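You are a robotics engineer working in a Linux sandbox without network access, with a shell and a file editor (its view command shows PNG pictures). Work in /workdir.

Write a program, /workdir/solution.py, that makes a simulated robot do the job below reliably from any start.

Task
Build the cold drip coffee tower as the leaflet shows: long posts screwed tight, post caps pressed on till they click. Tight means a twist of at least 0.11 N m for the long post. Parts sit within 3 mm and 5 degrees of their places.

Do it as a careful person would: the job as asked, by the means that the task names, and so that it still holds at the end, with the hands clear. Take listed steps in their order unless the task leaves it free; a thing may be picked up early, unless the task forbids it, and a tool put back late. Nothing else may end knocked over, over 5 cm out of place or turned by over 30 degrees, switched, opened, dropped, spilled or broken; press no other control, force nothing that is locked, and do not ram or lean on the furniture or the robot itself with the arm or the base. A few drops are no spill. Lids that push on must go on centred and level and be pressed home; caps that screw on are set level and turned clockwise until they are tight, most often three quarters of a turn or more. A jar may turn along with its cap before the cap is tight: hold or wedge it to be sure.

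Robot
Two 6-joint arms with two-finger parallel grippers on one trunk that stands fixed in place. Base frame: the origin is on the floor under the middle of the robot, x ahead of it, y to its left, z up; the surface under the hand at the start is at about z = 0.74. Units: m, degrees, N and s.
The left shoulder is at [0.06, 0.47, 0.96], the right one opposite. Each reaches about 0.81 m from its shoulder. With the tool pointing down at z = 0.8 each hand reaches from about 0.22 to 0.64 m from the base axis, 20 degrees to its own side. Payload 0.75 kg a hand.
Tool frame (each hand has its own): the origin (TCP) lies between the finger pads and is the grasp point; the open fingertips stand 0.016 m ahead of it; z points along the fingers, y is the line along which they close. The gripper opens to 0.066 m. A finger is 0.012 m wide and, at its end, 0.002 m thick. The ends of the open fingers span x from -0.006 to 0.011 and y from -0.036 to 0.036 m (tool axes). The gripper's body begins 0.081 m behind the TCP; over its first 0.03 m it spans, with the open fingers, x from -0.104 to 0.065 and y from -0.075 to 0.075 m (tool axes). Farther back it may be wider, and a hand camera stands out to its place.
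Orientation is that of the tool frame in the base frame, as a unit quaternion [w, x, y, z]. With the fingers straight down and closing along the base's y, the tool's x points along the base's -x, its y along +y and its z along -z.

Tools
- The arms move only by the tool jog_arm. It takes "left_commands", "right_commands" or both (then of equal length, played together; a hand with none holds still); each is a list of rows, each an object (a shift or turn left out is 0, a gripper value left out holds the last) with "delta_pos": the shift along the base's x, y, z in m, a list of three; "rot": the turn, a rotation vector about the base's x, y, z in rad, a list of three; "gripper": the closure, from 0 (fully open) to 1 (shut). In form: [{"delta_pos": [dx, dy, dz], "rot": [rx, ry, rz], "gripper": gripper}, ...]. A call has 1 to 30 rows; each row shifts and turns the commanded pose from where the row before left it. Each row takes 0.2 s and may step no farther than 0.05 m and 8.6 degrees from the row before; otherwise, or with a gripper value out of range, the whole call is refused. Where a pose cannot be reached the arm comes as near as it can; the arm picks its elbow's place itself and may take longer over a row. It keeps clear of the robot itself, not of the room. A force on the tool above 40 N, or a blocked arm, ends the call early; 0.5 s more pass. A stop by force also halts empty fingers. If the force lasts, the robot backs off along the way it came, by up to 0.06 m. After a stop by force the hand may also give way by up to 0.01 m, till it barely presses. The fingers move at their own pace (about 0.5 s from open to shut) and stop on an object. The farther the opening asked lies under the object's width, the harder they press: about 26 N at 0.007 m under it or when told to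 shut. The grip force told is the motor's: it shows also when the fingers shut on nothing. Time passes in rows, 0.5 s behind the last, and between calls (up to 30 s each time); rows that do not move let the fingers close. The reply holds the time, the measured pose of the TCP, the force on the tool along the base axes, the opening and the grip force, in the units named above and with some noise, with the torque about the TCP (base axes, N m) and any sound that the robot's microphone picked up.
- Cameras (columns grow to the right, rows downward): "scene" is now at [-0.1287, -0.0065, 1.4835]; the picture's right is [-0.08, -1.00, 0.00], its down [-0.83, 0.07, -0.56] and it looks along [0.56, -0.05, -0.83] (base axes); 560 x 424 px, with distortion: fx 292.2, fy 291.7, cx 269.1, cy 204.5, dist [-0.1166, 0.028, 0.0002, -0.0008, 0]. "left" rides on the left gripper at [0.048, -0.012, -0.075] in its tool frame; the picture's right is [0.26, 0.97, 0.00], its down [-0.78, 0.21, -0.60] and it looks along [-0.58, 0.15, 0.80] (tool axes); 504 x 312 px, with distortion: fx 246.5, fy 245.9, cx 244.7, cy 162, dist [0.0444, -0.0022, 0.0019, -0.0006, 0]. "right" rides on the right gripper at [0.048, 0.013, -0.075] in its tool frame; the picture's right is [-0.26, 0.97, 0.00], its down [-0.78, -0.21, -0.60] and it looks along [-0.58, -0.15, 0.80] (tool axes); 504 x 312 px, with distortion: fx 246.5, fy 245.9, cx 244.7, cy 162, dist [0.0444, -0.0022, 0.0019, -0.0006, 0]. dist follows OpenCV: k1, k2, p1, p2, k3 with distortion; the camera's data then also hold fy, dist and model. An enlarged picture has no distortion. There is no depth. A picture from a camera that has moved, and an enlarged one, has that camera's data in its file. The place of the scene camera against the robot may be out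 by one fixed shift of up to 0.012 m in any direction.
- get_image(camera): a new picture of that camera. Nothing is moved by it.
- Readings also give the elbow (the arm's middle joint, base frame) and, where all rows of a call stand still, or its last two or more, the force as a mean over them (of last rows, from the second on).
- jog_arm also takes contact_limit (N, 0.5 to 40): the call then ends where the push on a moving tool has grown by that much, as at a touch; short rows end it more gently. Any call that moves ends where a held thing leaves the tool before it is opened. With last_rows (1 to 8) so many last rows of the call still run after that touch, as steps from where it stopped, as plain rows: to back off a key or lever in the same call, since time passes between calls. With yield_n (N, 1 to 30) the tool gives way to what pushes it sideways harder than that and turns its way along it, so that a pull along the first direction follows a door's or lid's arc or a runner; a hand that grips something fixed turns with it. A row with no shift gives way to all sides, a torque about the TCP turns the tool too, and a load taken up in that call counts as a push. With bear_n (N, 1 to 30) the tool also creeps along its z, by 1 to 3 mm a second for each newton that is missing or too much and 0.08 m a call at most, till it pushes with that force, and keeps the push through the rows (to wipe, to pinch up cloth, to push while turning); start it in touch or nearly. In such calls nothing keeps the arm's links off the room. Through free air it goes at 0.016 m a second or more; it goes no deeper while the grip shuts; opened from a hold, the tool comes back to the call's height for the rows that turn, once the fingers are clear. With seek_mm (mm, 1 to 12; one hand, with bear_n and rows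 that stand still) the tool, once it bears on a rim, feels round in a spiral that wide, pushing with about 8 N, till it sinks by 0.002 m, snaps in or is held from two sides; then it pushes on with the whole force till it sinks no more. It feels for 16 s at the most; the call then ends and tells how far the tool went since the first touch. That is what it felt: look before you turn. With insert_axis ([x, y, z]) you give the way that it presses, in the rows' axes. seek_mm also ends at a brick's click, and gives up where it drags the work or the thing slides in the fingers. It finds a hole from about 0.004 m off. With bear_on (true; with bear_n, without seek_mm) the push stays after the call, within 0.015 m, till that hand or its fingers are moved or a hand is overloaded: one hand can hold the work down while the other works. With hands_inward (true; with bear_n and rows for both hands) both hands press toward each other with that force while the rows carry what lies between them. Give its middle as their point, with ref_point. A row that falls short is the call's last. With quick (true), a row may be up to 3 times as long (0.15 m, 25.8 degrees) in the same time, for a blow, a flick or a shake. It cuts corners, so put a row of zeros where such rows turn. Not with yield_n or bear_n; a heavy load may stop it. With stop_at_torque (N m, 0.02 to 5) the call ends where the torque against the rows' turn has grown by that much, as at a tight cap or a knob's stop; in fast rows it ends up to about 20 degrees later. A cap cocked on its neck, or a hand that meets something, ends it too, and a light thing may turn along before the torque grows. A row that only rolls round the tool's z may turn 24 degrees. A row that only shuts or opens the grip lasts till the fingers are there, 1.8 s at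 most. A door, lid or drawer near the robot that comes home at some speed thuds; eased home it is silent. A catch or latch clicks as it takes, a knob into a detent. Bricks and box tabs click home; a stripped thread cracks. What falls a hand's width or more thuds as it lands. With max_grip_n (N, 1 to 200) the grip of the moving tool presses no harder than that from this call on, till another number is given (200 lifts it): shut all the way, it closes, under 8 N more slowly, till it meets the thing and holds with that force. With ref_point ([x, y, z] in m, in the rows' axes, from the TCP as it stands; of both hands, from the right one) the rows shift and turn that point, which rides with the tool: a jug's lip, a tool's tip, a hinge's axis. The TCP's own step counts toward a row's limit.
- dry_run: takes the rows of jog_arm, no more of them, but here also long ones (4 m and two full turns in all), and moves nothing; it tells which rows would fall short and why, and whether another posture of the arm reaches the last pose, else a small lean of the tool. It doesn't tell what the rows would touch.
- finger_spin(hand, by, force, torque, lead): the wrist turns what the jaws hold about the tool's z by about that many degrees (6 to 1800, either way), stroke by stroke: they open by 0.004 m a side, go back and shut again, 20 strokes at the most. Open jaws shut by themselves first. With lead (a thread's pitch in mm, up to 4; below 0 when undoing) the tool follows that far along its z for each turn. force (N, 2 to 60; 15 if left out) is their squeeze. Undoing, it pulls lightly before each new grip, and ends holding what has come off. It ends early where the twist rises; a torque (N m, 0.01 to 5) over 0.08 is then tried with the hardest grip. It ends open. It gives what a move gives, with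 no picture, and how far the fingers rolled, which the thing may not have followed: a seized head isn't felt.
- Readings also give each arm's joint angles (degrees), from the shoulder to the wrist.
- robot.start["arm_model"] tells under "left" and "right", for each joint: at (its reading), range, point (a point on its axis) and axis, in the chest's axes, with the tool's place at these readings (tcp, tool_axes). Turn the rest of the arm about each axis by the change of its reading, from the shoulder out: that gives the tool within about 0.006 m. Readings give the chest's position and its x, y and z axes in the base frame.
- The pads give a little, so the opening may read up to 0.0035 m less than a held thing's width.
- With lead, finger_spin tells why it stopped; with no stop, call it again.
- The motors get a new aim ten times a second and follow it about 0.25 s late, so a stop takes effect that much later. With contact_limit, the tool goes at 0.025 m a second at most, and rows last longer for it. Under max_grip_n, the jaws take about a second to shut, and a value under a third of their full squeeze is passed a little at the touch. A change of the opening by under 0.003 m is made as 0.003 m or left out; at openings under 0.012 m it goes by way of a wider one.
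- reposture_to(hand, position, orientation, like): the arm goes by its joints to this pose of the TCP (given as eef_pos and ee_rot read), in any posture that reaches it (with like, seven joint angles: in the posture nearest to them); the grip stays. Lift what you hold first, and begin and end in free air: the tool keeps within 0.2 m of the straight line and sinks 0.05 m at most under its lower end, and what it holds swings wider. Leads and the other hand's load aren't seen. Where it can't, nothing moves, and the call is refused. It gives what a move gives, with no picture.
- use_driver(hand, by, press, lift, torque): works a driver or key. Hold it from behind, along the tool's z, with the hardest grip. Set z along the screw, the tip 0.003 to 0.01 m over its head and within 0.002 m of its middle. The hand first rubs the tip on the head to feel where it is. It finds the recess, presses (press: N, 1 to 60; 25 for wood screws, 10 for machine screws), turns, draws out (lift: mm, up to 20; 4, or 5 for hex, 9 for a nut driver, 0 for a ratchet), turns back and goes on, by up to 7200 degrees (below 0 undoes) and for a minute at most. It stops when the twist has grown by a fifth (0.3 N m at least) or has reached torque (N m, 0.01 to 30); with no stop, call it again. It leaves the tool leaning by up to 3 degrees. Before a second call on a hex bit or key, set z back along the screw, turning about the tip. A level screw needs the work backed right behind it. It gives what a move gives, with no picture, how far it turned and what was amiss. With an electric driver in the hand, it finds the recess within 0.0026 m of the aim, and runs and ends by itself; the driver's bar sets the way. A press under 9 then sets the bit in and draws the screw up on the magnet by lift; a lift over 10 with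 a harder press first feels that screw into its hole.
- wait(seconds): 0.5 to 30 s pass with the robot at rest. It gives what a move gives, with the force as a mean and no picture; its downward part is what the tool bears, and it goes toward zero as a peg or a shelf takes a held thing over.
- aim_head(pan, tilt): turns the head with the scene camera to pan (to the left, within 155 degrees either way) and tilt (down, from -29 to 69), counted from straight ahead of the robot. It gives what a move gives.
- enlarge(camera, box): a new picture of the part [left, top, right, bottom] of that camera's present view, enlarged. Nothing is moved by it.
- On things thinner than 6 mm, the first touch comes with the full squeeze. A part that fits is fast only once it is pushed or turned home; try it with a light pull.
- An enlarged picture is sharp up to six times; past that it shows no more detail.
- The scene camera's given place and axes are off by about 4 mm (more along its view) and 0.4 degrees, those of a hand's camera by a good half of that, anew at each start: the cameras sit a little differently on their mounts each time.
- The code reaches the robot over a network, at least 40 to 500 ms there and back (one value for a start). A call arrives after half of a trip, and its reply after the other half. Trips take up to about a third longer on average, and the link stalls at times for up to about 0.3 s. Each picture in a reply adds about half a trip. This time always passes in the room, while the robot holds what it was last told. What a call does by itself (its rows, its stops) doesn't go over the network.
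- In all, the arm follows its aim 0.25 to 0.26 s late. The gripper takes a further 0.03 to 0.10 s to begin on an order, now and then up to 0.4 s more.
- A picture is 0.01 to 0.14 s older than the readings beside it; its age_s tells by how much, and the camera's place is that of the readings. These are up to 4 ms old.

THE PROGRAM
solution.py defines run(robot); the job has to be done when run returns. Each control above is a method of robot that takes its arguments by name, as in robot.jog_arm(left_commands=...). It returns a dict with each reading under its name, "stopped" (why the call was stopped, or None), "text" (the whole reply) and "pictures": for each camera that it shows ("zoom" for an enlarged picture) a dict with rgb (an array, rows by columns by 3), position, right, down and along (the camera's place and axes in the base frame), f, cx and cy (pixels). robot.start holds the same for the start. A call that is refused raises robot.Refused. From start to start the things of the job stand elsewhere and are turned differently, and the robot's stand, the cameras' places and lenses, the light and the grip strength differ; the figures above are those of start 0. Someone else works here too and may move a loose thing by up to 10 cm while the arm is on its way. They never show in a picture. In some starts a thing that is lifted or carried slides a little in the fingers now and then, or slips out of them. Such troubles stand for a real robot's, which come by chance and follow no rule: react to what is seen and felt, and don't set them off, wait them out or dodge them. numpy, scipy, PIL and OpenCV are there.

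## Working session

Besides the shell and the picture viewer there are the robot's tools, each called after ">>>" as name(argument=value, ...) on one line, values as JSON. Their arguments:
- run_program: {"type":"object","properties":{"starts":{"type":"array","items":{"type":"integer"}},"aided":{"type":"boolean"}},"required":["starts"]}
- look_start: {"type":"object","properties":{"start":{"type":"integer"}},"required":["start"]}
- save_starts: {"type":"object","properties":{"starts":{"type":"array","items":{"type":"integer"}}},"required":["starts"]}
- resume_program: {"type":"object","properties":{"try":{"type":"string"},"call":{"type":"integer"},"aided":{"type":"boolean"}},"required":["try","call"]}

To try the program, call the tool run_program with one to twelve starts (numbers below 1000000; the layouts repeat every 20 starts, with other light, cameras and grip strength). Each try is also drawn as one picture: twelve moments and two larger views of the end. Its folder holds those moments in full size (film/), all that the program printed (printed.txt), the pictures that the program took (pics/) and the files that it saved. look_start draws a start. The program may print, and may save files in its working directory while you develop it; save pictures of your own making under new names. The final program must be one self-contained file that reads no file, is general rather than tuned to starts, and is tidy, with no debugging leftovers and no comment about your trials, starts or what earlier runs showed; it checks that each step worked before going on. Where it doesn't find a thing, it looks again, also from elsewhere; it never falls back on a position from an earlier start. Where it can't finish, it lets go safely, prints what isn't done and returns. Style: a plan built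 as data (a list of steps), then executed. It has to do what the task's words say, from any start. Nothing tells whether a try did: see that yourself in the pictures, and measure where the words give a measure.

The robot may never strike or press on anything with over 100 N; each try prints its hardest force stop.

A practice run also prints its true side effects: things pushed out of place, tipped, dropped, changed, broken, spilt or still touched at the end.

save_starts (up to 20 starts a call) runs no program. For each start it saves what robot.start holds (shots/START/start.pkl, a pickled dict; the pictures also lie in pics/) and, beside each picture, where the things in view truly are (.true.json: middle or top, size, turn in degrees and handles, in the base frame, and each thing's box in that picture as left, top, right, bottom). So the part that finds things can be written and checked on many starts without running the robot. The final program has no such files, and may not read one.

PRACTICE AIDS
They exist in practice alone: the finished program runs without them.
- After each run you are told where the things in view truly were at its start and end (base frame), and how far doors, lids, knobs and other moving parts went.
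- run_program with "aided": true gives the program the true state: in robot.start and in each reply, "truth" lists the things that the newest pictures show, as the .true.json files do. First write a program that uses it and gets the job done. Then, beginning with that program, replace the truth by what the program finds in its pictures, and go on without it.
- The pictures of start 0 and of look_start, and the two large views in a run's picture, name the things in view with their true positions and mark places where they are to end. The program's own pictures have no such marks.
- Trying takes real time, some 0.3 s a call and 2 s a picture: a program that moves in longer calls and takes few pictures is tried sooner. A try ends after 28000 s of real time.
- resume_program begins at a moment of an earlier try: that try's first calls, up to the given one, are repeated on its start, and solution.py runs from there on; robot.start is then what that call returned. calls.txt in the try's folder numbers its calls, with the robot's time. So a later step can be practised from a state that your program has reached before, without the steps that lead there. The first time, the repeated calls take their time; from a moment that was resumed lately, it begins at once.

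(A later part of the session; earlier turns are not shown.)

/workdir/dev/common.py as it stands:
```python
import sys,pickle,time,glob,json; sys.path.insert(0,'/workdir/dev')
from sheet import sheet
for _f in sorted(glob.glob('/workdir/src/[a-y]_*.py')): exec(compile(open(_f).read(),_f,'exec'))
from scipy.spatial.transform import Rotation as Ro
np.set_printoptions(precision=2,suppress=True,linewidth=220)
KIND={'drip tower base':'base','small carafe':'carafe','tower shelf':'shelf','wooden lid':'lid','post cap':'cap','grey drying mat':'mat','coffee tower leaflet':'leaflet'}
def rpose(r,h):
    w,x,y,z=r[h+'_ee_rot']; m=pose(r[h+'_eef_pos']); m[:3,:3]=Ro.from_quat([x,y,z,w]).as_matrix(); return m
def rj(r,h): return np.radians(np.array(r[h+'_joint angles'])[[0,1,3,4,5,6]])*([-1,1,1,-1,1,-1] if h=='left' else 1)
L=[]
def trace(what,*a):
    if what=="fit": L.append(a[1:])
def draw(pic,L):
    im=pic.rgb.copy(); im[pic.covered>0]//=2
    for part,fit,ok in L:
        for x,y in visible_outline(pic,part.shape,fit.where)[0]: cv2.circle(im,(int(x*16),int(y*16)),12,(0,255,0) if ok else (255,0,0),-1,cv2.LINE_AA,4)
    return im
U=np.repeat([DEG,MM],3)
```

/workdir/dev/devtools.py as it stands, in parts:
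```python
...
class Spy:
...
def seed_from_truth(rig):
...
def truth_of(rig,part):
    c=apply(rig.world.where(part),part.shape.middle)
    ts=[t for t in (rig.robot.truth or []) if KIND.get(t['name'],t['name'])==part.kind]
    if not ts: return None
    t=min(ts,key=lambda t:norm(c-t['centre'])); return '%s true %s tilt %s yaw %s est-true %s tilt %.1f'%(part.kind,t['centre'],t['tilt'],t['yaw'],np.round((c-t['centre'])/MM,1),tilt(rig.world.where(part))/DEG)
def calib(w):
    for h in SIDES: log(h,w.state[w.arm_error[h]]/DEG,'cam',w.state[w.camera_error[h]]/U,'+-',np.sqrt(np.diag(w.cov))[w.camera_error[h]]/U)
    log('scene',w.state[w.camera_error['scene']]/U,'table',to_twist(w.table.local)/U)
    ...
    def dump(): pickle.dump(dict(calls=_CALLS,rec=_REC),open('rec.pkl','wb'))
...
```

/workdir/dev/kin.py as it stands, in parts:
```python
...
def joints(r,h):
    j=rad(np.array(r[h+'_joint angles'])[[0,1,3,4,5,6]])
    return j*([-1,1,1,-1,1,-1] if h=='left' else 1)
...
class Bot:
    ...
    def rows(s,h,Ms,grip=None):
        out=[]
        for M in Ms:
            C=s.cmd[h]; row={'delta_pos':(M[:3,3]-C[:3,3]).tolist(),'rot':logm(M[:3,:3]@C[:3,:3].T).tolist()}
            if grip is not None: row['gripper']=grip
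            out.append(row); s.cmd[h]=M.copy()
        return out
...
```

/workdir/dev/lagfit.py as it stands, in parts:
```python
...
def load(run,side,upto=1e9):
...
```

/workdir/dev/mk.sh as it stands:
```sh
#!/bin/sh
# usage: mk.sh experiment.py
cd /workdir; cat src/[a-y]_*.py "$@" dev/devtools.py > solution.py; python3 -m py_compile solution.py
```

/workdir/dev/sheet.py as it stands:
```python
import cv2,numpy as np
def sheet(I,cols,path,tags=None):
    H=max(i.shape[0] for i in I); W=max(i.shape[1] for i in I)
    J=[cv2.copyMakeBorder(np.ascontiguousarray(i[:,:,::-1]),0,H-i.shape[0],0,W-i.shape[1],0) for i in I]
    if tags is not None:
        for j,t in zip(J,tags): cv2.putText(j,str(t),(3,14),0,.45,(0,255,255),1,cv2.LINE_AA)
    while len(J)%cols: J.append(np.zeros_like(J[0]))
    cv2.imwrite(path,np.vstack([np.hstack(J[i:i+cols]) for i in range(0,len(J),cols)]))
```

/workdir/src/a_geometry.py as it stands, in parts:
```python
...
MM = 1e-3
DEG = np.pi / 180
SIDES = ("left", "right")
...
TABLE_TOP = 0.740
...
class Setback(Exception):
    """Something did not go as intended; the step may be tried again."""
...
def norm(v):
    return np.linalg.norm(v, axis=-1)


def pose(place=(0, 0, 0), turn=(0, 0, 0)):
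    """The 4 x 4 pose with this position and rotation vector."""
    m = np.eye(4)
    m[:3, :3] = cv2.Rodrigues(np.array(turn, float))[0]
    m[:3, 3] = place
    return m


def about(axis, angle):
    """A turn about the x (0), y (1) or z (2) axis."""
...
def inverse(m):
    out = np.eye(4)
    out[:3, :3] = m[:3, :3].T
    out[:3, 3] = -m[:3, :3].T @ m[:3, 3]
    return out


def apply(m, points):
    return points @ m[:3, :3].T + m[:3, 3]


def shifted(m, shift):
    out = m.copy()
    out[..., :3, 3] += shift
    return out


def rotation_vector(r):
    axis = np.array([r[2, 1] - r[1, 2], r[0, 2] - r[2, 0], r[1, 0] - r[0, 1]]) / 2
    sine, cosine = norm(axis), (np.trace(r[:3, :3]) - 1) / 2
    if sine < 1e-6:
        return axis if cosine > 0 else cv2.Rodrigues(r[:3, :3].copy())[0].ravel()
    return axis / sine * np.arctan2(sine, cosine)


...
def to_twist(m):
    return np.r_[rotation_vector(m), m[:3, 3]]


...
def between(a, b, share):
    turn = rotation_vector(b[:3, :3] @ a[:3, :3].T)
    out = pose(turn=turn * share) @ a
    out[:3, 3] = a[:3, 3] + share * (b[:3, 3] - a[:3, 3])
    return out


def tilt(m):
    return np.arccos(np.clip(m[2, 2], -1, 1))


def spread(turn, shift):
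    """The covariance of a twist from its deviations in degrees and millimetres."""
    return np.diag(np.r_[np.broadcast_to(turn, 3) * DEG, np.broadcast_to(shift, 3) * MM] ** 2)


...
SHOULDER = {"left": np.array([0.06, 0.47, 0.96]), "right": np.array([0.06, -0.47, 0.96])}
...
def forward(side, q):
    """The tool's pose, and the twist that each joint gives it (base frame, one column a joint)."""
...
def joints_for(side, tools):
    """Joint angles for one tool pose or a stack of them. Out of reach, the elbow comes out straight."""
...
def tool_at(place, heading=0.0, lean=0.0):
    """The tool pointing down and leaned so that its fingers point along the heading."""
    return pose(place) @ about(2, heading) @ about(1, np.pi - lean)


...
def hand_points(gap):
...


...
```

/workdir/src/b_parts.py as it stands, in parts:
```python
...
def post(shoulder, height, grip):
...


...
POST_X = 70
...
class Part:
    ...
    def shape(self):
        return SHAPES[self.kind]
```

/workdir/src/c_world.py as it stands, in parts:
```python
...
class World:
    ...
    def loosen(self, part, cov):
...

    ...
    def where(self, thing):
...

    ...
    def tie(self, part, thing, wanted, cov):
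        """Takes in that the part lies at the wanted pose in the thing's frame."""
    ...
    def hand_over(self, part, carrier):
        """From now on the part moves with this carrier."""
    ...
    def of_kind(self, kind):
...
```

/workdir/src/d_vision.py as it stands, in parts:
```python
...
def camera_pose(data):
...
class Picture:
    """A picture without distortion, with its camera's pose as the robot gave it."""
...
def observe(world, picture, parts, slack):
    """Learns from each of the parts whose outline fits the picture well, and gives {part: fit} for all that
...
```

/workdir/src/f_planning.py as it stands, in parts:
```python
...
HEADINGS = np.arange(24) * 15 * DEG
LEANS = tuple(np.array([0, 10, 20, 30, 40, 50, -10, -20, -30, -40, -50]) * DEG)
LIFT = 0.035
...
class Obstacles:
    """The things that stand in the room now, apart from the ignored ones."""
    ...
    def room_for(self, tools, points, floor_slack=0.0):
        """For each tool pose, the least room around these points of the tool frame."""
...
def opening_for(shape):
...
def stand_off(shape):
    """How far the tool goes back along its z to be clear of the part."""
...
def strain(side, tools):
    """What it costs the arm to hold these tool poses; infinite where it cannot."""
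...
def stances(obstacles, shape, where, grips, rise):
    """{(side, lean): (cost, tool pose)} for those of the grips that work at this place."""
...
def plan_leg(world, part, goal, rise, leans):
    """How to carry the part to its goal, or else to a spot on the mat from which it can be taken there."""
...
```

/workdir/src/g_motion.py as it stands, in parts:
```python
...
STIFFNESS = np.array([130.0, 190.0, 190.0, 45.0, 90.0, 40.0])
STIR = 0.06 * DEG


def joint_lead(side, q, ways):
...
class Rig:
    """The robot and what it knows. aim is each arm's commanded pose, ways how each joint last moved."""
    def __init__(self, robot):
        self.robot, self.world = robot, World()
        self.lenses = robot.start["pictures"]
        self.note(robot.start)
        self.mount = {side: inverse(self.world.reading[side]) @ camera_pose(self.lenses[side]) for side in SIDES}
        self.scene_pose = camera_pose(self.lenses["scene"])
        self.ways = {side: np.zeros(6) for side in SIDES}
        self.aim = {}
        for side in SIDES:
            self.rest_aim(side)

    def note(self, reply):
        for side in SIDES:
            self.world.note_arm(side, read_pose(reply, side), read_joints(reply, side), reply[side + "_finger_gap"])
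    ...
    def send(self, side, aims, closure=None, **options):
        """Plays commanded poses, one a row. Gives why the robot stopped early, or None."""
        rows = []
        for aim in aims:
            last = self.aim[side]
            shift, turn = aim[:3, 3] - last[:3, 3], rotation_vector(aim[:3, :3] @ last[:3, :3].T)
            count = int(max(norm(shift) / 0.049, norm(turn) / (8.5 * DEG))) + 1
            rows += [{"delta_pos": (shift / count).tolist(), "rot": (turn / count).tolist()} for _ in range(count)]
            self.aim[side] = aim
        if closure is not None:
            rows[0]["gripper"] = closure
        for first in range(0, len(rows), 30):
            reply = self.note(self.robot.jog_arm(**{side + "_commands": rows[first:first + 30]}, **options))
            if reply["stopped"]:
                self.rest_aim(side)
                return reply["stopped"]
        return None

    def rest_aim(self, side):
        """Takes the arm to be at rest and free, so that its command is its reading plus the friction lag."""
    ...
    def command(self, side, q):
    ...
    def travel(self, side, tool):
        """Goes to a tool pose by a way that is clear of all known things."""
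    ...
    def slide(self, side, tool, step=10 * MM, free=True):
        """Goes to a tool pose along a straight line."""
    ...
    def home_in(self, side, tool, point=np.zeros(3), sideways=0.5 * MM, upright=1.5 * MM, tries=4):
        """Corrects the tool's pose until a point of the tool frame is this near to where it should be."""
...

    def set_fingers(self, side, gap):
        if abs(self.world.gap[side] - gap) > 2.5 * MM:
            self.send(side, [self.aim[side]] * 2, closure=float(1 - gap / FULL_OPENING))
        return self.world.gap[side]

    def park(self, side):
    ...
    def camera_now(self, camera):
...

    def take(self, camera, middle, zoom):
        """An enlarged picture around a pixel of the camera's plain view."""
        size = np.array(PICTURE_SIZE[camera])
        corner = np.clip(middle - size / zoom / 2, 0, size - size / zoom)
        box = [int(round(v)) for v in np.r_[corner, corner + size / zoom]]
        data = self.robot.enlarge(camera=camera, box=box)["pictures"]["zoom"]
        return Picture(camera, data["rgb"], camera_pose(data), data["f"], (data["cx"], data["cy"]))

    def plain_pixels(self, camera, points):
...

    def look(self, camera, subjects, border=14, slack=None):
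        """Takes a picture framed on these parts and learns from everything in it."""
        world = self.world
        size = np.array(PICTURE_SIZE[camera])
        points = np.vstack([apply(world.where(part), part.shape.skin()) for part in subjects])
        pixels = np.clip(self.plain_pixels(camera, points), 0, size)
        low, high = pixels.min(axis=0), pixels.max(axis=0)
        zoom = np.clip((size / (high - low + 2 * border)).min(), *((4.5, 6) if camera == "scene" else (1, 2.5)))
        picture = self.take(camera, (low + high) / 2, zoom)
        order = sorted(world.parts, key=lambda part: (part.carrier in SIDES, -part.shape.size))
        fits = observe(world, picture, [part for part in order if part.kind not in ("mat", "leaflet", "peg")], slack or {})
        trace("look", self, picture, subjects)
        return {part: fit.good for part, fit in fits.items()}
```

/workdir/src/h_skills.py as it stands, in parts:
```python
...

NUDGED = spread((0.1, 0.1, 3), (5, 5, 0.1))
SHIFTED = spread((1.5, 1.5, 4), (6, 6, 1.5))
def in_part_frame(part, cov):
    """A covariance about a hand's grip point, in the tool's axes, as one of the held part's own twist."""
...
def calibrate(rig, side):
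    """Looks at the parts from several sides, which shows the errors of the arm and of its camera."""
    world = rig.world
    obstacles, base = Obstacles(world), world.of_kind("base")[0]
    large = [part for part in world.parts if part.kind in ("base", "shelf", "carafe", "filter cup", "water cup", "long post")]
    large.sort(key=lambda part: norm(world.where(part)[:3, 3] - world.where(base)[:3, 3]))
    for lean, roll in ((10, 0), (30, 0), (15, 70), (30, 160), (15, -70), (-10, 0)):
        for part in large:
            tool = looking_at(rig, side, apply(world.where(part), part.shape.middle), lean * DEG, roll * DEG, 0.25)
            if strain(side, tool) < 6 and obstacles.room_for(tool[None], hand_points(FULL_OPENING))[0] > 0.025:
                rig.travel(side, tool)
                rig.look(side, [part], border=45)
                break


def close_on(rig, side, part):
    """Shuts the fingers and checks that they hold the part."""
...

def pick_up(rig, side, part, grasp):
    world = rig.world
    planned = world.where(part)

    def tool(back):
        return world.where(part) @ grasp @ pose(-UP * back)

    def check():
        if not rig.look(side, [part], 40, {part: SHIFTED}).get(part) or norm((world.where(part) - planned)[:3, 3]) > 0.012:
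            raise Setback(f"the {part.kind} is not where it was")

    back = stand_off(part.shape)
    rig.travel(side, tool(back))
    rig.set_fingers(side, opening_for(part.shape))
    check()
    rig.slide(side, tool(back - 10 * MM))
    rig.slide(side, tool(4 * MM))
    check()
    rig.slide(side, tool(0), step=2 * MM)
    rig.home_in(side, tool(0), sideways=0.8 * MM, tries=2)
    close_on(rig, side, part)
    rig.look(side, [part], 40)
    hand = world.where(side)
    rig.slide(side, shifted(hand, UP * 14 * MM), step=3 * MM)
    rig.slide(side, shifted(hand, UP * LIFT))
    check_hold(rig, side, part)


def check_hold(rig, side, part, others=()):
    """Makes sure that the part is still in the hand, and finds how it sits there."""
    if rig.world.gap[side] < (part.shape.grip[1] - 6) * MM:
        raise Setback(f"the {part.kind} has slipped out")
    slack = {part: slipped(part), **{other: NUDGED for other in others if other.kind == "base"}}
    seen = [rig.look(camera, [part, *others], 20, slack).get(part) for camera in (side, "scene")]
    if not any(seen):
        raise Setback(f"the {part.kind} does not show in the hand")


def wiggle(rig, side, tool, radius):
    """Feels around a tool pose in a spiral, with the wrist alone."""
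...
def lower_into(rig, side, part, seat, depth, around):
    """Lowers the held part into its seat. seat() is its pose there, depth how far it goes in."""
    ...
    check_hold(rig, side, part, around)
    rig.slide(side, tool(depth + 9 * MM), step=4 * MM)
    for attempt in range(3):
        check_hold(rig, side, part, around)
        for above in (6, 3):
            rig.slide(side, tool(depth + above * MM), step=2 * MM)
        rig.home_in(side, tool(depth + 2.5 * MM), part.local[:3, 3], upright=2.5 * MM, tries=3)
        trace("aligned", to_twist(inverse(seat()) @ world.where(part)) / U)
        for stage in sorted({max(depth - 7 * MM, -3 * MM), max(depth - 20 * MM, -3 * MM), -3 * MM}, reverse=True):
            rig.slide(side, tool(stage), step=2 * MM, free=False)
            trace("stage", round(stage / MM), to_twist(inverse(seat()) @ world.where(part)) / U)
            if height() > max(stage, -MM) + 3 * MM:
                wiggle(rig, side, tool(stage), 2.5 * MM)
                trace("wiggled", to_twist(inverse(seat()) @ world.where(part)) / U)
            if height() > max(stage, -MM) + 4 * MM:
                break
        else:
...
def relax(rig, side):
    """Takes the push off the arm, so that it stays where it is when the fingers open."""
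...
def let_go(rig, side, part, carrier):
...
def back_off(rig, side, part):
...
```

View /workdir/start0/pics/000_scene.png

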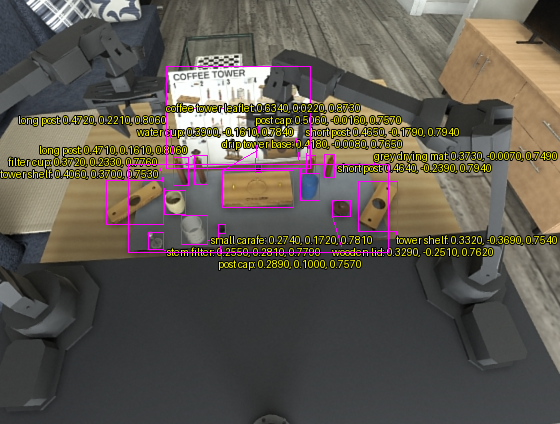

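```bash
cd /workdir; cat > dev/reach.py <<'E'
exec(open('/workdir/dev/common.py').read())
for s in range(10):
    T=json.load(open(glob.glob(f'/workdir/shots/{s}/pics/*scene.true.json')[0]))
    T=T if isinstance(T,list) else T.get('things',T)
    b=[t for t in T if t['name']=='drip tower base'][0]
    out=[]
    for x in (.07,-.07):
        p=np.array(b['centre'][:2])+x*np.array([np.cos(b['yaw']*DEG),np.sin(b['yaw']*DEG)])
        out.append((p.round(3).tolist(),[round(float(norm(p-SHOULDER[h][:2])),3) for h in SIDES]))
    print(s,b['centre'],b['yaw'],out,len(T))
print(T[0])
E
python3 dev/reach.py; python3 - <<'E'
import pickle
d=pickle.load(open('/workdir/runs/010_start0/rec.pkl','rb'))
print(d['calls'][125][2]['text'])
E
```

```text
0 [0.418, -0.008, 0.765] -91.0 [([0.417, -0.078], [0.654, 0.53]), ([0.419, 0.062], [0.544, 0.642])] 16
1 [0.456, -0.021, 0.765] -92.0 [([0.454, -0.091], [0.685, 0.546]), ([0.458, 0.049], [0.58, 0.654])] 16
2 [0.464, 0.016, 0.765] -89.0 [([0.465, -0.054], [0.662, 0.581]), ([0.463, 0.086], [0.557, 0.687])] 16
3 [0.477, -0.146, 0.765] 89.0 [([0.478, -0.076], [0.688, 0.575]), ([0.476, -0.216], [0.802, 0.487])] 16
4 [0.459, -0.039, 0.765] -89.0 [([0.46, -0.109], [0.704, 0.539]), ([0.458, 0.031], [0.592, 0.64])] 16
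5 [0.469, -0.046, 0.765] 108.0 [([0.447, 0.021], [0.593, 0.625]), ([0.491, -0.113], [0.724, 0.56])] 16
6 [0.421, -0.185, 0.765] -89.0 [([0.422, -0.255], [0.81, 0.421]), ([0.42, -0.115], [0.687, 0.505])] 16
7 [0.504, -0.121, 0.765] 87.0 [([0.508, -0.051], [0.687, 0.613]), ([0.5, -0.191], [0.794, 0.521])] 15
8 [0.463, -0.013, 0.765] -93.0 [([0.459, -0.083], [0.682, 0.556]), ([0.467, 0.057], [0.58, 0.666])] 16
9 [0.443, -0.035, 0.765] -90.0 [([0.443, -0.105], [0.691, 0.529]), ([0.443, 0.035], [0.58, 0.634])] 16
{'name': 'drip tower base', 'centre': [0.443, -0.035, 0.765], 'size': [0.21, 0.116, 0.034], 'yaw': -90.0, 'tilt': 0, 'foot_top_z': [0.748, 0.782], 'box': [246, 185, 316, 218]}
time_s: 255.3
left_eef_pos: [0.4449, 0.1024, 0.8359]
left_ee_rot: [-0.033, 0.657, 0.753, -0.004]
left_wrist_force: [2.2, -3.3, -1.2]
left_torque: [0.28, 0.1, 0.14]
left_finger_gap: 0.0187
left_grasp_force: 26.2
left_joint angles: [43.5, 46.5, 0.0, 60.6, 0.5, 76.7, -38.9]
left_elbow: [0.2478, 0.2921, 1.1227]
right_eef_pos: [0.3071, -0.4705, 1.1127]
right_ee_rot: [-0.002, 0.001, 1.0, 0.002]
right_wrist_force: [-0.4, -0.3, 0.0]
right_torque: [-0.01, 0.01, 0.0]
right_finger_gap: 0.066
right_grasp_force: 0.0
right_joint angles: [-0.2, -20.2, 0.0, 100.6, 0.2, 99.9, -0.1]
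right_elbow: [0.0121, -0.4701, 1.2618]
left joints allow a turn about the tool's z of: [130.0, -210.0]
chest position: [-0.0001, 0.0001, 0.9601]
chest axes: [[1.0, 0.0, 0.0], [0.0, 1.0, 0.0], [0.0, 0.0, 1.0]]
head pan, tilt: [-4.8, 55.9]
```

```bash
cd /workdir; python3 - <<'E'
import re
p='src/g_motion.py'; s=open(p).read()
s=s.replace('''        self.scene_pose = camera_pose(self.lenses["scene"])
        self.ways = {side: np.zeros(6) for side in SIDES}
        self.aim = {}
        for side in SIDES:
            self.rest_aim(side)
''','''        self.ways = {side: np.zeros(6) for side in SIDES}
        self.aim = {}
        for side in SIDES:
            self.rest_aim(side)
        robot.aim_head(pan=0, tilt=54)
        self.scene_pose = self.take("scene").given
''')
s=s.replace('''    def set_fingers(self, side, gap):''','''    def push(self, side, force, point=np.zeros(3), rows=2):
        """Makes a point of the tool frame, which touches something, push on it with this force."""
        q = joints_for(side, self.world.reading[side])
        tool, twists = forward(side, q)
        bend = (twists[3:].T + np.cross(twists[:3].T, apply(tool, point))) @ force / STIFFNESS
        self.ways[side] = np.where(abs(bend) > STIR / 2, np.sign(bend), 0)
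        last, aim = self.aim[side], self.command(side, q + bend)
        return self.send(side, [between(last, aim, (k + 1) / rows) for k in range(rows)])

    def roll(self, side, angle, step, **options):
        """Turns the last joint alone, to this angle."""
        start = self.aim[side]
        turn = angle - joints_for(side, start)[5]
        count = int(abs(turn) / step) + 1
        row = {"rot": (start[:3, 2] * turn / count).tolist()}
        self.aim[side] = start @ about(2, turn)
        return self.jog(side, [row] * count, **options)

    def twist_felt(self, side):
        """The torque that opposes the roll of the tool, with the joint's friction in it."""
        return -self.world.reading[side][:3, 2] @ self.reply[side + "_torque"]

    def set_fingers(self, side, gap):''')
s=s.replace('''            rows[0]["gripper"] = closure
        for first''','''            rows[0]["gripper"] = closure
        return self.jog(side, rows, **options)

    def jog(self, side, rows, **options):
        for first''')
s=s.replace('''    def take(self, camera, middle, zoom):''','''    def take(self, camera, middle=0, zoom=1):''')
s=s.replace('''    def look(self, camera''','''    def overview(self):
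        """One sharp picture of the whole work area, put together from enlarged pictures of the scene camera."""
        focal, tile = 1400.0, np.array([520, 380])
        corners = np.array([[x, y, TABLE_TOP] for x in WORK_AREA[0] for y in WORK_AREA[1]])
        seen = apply(inverse(self.scene_pose), corners)
        rays = seen[:, :2] / seen[:, 2:]
        counts = np.round(np.ptp(rays, axis=0) * focal / tile + 0.3).astype(int)
        centre = counts * tile / 2 - focal * (rays.min(axis=0) + rays.max(axis=0)) / 2
        rgb = np.zeros((*(counts * tile)[::-1], 3), np.uint8)
        for corner in tile * np.array(list(np.ndindex(*counts))):
            ray = np.r_[(corner + tile / 2 - centre) / focal, 1]
            middle = self.plain_pixels("scene", apply(self.camera_now("scene"), ray[None]))[0]
            piece = self.take("scene", middle, focal / self.lenses["scene"]["f"])
            scale = focal / piece.focal
            onto = np.c_[np.eye(2) * scale, centre - corner - scale * piece.centre]
            rgb[corner[1]:corner[1] + tile[1], corner[0]:corner[0] + tile[0]] = cv2.warpAffine(
                piece.rgb, onto, tuple(tile.tolist()), flags=cv2.INTER_CUBIC, borderMode=cv2.BORDER_REPLICATE)
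        return Picture("scene", rgb, self.scene_pose, focal, centre)

    def look(self, camera''')
s=s.replace('''STIR = 0.06 * DEG
''','''STIR = 0.06 * DEG
WORK_AREA = (0.17, 0.76), (-0.56, 0.56)
''')
open(p,'w').write(s)

p='src/h_skills.py'; s=open(p).read()
a=s.index('def pick_up'); b=s.index('def check_hold')
s=s[:a]+'''def reach_for(rig, side, part, grasp):
    """Brings the open fingers round the part, checking on the way that it is still there."""
    world = rig.world
    planned = world.where(part)

    def tool(back):
        return world.where(part) @ grasp @ pose(-UP * back)

    def check():
        if not rig.look(side, [part], 40, {part: SHIFTED}).get(part) or norm((world.where(part) - planned)[:3, 3]) > 0.012:
            raise Setback(f"the {part.kind} is not where it was")

    back = stand_off(part.shape)
    rig.park(OTHER[side])
    rig.travel(side, tool(back))
    rig.set_fingers(side, opening_for(part.shape))
    check()
    rig.slide(side, tool(back - 10 * MM))
    rig.slide(side, tool(4 * MM))
    check()
    rig.slide(side, tool(0), step=2 * MM)


def pick_up(rig, side, part, grasp):
    world = rig.world
    reach_for(rig, side, part, grasp)
    rig.home_in(side, world.where(part) @ grasp, sideways=0.8 * MM, tries=2)
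    close_on(rig, side, part)
    world.hand_over(part, side)
    world.loosen(part, in_part_frame(part, spread((0.7, 0.3, 1), (0.3, 1, 0.3))))
    rig.look(side, [part], 40)
    hand = world.where(side)
    rig.slide(side, shifted(hand, UP * 14 * MM), step=3 * MM)
    rig.slide(side, shifted(hand, UP * LIFT))
    check_hold(rig, side, part)


'''+s[b:]
s=s.replace('''    world = rig.world
    gap = rig.set_fingers(side, 0)
    if not -5 < gap / MM - part.shape.grip[1] < 2:
        raise Setback(f"the fingers did not close on the {part.kind}")
    world.hand_over(part, side)
    world.loosen(part, in_part_frame(part, spread((0.7, 0.3, 1), (0.3, 1, 0.3))))
''','''    if not -5 < rig.set_fingers(side, 0) / MM - part.shape.grip[1] < 2:
        raise Setback(f"the fingers did not close on the {part.kind}")
''')
a=s.index('        for stage in sorted('); b=s.index('        else:\n            return\n')
s=s[:a]+'''        for stage in [depth - sunk for sunk in (7 * MM, 20 * MM) if sunk < depth] + [-5 * MM]:
            rig.slide(side, tool(stage), step=2 * MM, free=False)
            trace("stage", round(stage / MM), to_twist(inverse(seat()) @ world.where(part)) / U)
            if height() > max(stage + 3.5 * MM, 1.8 * MM):
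                wiggle(rig, side, tool(stage), 2.5 * MM)
                trace("wiggled", to_twist(inverse(seat()) @ world.where(part)) / U)
            if height() > max(stage + 4.5 * MM, 2.5 * MM):
                break
'''+s[b:]
s+='''

def nearest_arm(point):
    return min(SIDES, key=lambda side: norm(point - SHOULDER[side]))


def draw_within_reach(rig, side, post, base):
    """Draws the base along by the held post, until a hand that points straight down can reach that post."""
    world = rig.world
    place = world.where(post)[:3, 3]
    away = (place - SHOULDER[nearest_arm(place)]) * [1, 1, 0]
    if norm(away) > UPRIGHT_REACH + 6 * MM:
        shift = away * (UPRIGHT_REACH / norm(away) - 1)
        rig.slide(side, shifted(world.where(side), shift), step=2 * MM, free=False)
        world.loosen(base, spread((0.1, 0.1, 8), (15, 15, 0.1)))
        world.tie(post, base, post.local if post.carrier is base else inverse(world.where(base)) @ pose(-shift) @ world.where(post), spread((9, 9, 900), (1, 1, 9)))
        check_hold(rig, side, post, [base])


def screw_tight(rig, post, base):
    """Turns the post with the wrist, stroke by stroke, until its thread holds more than the torque asked for."""
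    world = rig.world
    side = nearest_arm(world.where(post)[:3, 3])
    found = stances(Obstacles(world, [post]), post.shape, world.where(post), [(side, lean) for lean in LEANS[:4]], 0)
    if not found:
        raise Setback("the post cannot be reached for screwing")
    _, tool = min(found.values(), key=lambda stance: stance[0])
    reach_for(rig, side, post, inverse(world.where(post)) @ tool)

    def upright():
        on_axis = pose(apply(world.where(post), UP * 0.062)) @ about(1, np.pi)
        return on_axis @ about(2, rotation_vector(inverse(on_axis) @ world.where(side))[2])

    def mean_twist(step):
        felt = []
        for _ in range(4):
            rig.roll(side, joints_for(side, rig.aim[side])[5] + step, 8 * DEG)
            felt.append(rig.twist_felt(side))
        trace("felt", np.round(felt, 2))
        return np.mean(felt)

    rig.slide(side, upright())
    friction = None
    for stroke in range(8):
        rig.roll(side, -166 * DEG, 23 * DEG)
        friction = mean_twist(1.5 * DEG) if friction is None else friction
        world.loosen(post, spread((0.3, 0.3, 0), (0.2, 0.2, 0.7)))
        if not rig.look(side, [post, base], 20, {base: NUDGED, post: SHIFTED}).get(post):
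            raise Setback("the post is out of sight")
        trace("stroke", to_twist(inverse(upright()) @ world.where(side)) / U, to_twist(post.local)[3:] / MM, truth_of(rig, post), truth_of(rig, base))
        rig.home_in(side, upright(), sideways=0.6 * MM, upright=3 * MM, tries=3)
        close_on(rig, side, post)
        rig.push(side, -UP * 3)
        stopped = rig.roll(side, 140 * DEG, 11 * DEG, stop_at_torque=0.1)
        trace("rolled", world.joints[side][5] / DEG, rig.twist_felt(side), rig.reply[side + "_wrist_force"])
        tight = False
        if stopped:
            rig.push(side, -UP * 3)
            tight = mean_twist(6 * DEG) - friction > TIGHT
        relax(rig, side)
        rig.set_fingers(side, opening_for(post.shape))
        rig.look("scene", [post, base], 20, {base: NUDGED, post: SHIFTED})
        if tight:
            trace("tight", to_twist(post.local)[3:] / MM, truth_of(rig, post), truth_of(rig, base))
            rig.roll(side, 0, 23 * DEG)
            back_off(rig, side, post)
            return
    raise Setback("the post does not get tight")


def press_home(rig, cap, base):
    """Presses on the cap with shut fingers, harder and harder, until it clicks."""
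    world = rig.world
    obstacles, points = Obstacles(world, [cap]), hand_points(0)

    def tool(heading, lean, height):
        tip = np.array([-5 * MM * np.sign(lean), 0, 16 * MM])
        return tool_at(apply(world.where(cap), UP * (cap.shape.height * MM + height)), heading, lean) @ pose(-tip), tip

    options = []
    for side in SIDES:
        for heading in HEADINGS:
            for lean in LEANS[:6]:
                tools = np.array([tool(heading, lean, height)[0] for height in (0, 0.03)])
                cost = strain(side, tools).mean() + (lean / (30 * DEG)) ** 2
                if cost < np.inf and obstacles.room_for(tools, points).min() > 8 * MM:
                    options.append((cost, side, heading, lean))
    if not options:
        raise Setback("the cap cannot be reached for pressing")
    _, side, heading, lean = min(options)
    tip = tool(heading, lean, 0)[1]
    rig.park(OTHER[side])
    rig.travel(side, tool(heading, lean, 0.03)[0])
    rig.look(side, [cap], 40, {cap: SHIFTED})
    rig.set_fingers(side, 0)
    for height in (0.012, 0.004):
        rig.slide(side, tool(heading, lean, height)[0], step=3 * MM)
    rig.home_in(side, tool(heading, lean, 0.003)[0], tip, sideways=0.8 * MM, upright=2.5 * MM, tries=3)
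    rig.slide(side, tool(heading, lean, -0.004)[0], step=2 * MM, free=False)
    for force in (4, 8, 12, 16, 20, 24, 28, 32):
        rig.push(side, -UP * force, tip)
        trace("press", force, (apply(world.where(side), tip) - apply(world.where(cap), UP * 0.019)) / MM, rig.reply[side + "_wrist_force"], truth_of(rig, cap))
        if "click" in rig.reply["text"]:
            break
    rig.push(side, np.zeros(3), tip, rows=4)
    rig.slide(side, shifted(world.where(side), UP * 0.03), step=5 * MM)
    rig.set_fingers(side, opening_for(cap.shape))
    world.loosen(cap, spread(1, (0.5, 0.5, 4)))
    rig.look(side, [cap], 40)
'''
s=s.replace('''NUDGED = ''','''UPRIGHT_REACH = 0.58
TIGHT = 0.125
NUDGED = ''',1)
open(p,'w').write(s)
p='src/a_geometry.py'; s=open(p).read()
s=s.replace('''UP = np''','''OTHER = {"left": "right", "right": "left"}
UP = np''',1)
open(p,'w').write(s)
E
cat > src/j_plan.py <<'E'


# ---------------------------------------------------------------- the job

@dataclass(frozen=True)
class Step:
    """Puts a part of this kind on the named parts of the tower, where it then goes by its own name.

    In millimetres from the foot of what carries it: x is its place along the base, entry the height of
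    its foot as it begins to go in, and rest the height at which it comes to rest. finish then makes it fast.
    """
    name: str
    kind: str
    onto: tuple
    entry: float
    rest: float
    x: float = 0
    finish: object = None


PLAN = [
    Step("first long post", "long post", ("base",), 34, 24.5, POST_X, screw_tight),
    Step("second long post", "long post", ("base",), 34, 24.5, -POST_X, screw_tight),
    Step("carafe", "carafe", ("base",), 20, 15),
    Step("lower shelf", "shelf", ("first long post", "second long post"), 117, 90),
    Step("filter cup", "filter cup", ("lower shelf",), 12, -8),
    Step("stem filter", "stem filter", ("filter cup",), 56, 4),
    Step("first short post", "short post", ("first long post",), 117, 102),
    Step("second short post", "short post", ("second long post",), 117, 102),
    Step("upper shelf", "shelf", ("first short post", "second short post"), 92, 70),
    Step("first cap", "cap", ("first short post",), 92, 85, finish=press_home),
    Step("second cap", "cap", ("second short post",), 92, 85, finish=press_home),
    Step("water cup", "water cup", ("upper shelf",), 12, -8),
    Step("lid", "lid", ("water cup",), 72, 63),
]


def seat_of(world, tower, step):
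    """The pose in which the step's part comes to rest."""
    mouths = [apply(world.where(tower[name]), np.array([step.x, 0, step.entry]) * MM) for name in step.onto]
    along = mouths[0] - mouths[-1] if len(mouths) > 1 else world.where(tower["base"])[:3, 0]
    return pose(np.mean(mouths, axis=0) - UP * (step.entry - step.rest) * MM, UP * np.arctan2(along[1], along[0]))


def carry_out(rig, tower, step):
    world = rig.world
    depth, supports = (step.entry - step.rest) * MM, [tower[name] for name in step.onto]
    for _ in range(4):
        goal = seat_of(world, tower, step)
        loose = [part for part in world.of_kind(step.kind) if part not in tower.values()]
        legs = [(plan_leg(world, part, goal, depth + 20 * MM, LEANS), part) for part in loose]
        leg, part = min(legs, key=lambda option: option[0].cost)
        trace("LEG", step.name, leg.side, "cost %.1f" % leg.cost, "relay" * leg.relay, "lean %.0f" % (180 - tilt(leg.grasp) / DEG))
        pick_up(rig, leg.side, part, leg.grasp)
        trace("picked", to_twist(inverse(part.local) @ inverse(leg.grasp)) / U, world.gap[leg.side], truth_of(rig, part))
        if leg.relay:
            lower_into(rig, leg.side, part, lambda: leg.end, 0, [])
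            let_go(rig, leg.side, part, world.table)
            back_off(rig, leg.side, part)
            continue
        turn = inverse(goal) @ leg.end
        lower_into(rig, leg.side, part, lambda: seat_of(world, tower, step) @ turn, depth, supports)
        if step.finish is screw_tight:
            draw_within_reach(rig, leg.side, part, tower["base"])
        let_go(rig, leg.side, part, supports[0])
        back_off(rig, leg.side, part)
        world.loosen(part, spread(1, (0.5, 0.5, 2)))
        for camera in (leg.side, "scene"):
            rig.look(camera, [part, *supports], 20, {part: SHIFTED, tower["base"]: NUDGED})
        trace("PLACED", step.name, to_twist(inverse(seat_of(world, tower, step) @ turn) @ world.where(part)) / U, truth_of(rig, part))
        tower[step.name] = part
        if step.finish:
            step.finish(rig, part, tower["base"])
        return
E
cat > dev/x3.py <<'E'
DOG=3000
def run(robot):
    rig=Rig(robot); w=rig.world
    for side in SIDES: rig.park(side)
    seed_from_truth(rig)
    pic=rig.overview(); cv2.imwrite('overview.png',pic.rgb[:,:,::-1]); pl=rig.take('scene')
    pickle.dump(dict(over=(pic.given,pic.focal,pic.centre),plain=(pl.rgb,pl.given,pl.focal,pl.centre),truth=robot.truth,reply={k:v for k,v in rig.reply.items() if k!='pictures'}),open('overview.pkl','wb'))
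    fits=observe(w,pic,sorted([p for p in w.parts if p.kind not in('mat','leaflet','peg')],key=lambda p:-p.shape.size),{}); trace('look',rig,pic,[])
    for side in SIDES: calibrate(rig,side); rig.park(side)
    calib(w)
    tower={'base':w.of_kind('base')[0]}
    for step in PLAN: carry_out(rig,tower,step)
    for side in SIDES: rig.park(side)
    rig.look('scene',list(tower.values()))
E
sh dev/mk.sh dev/x3.py
```

```text
(no output)
```

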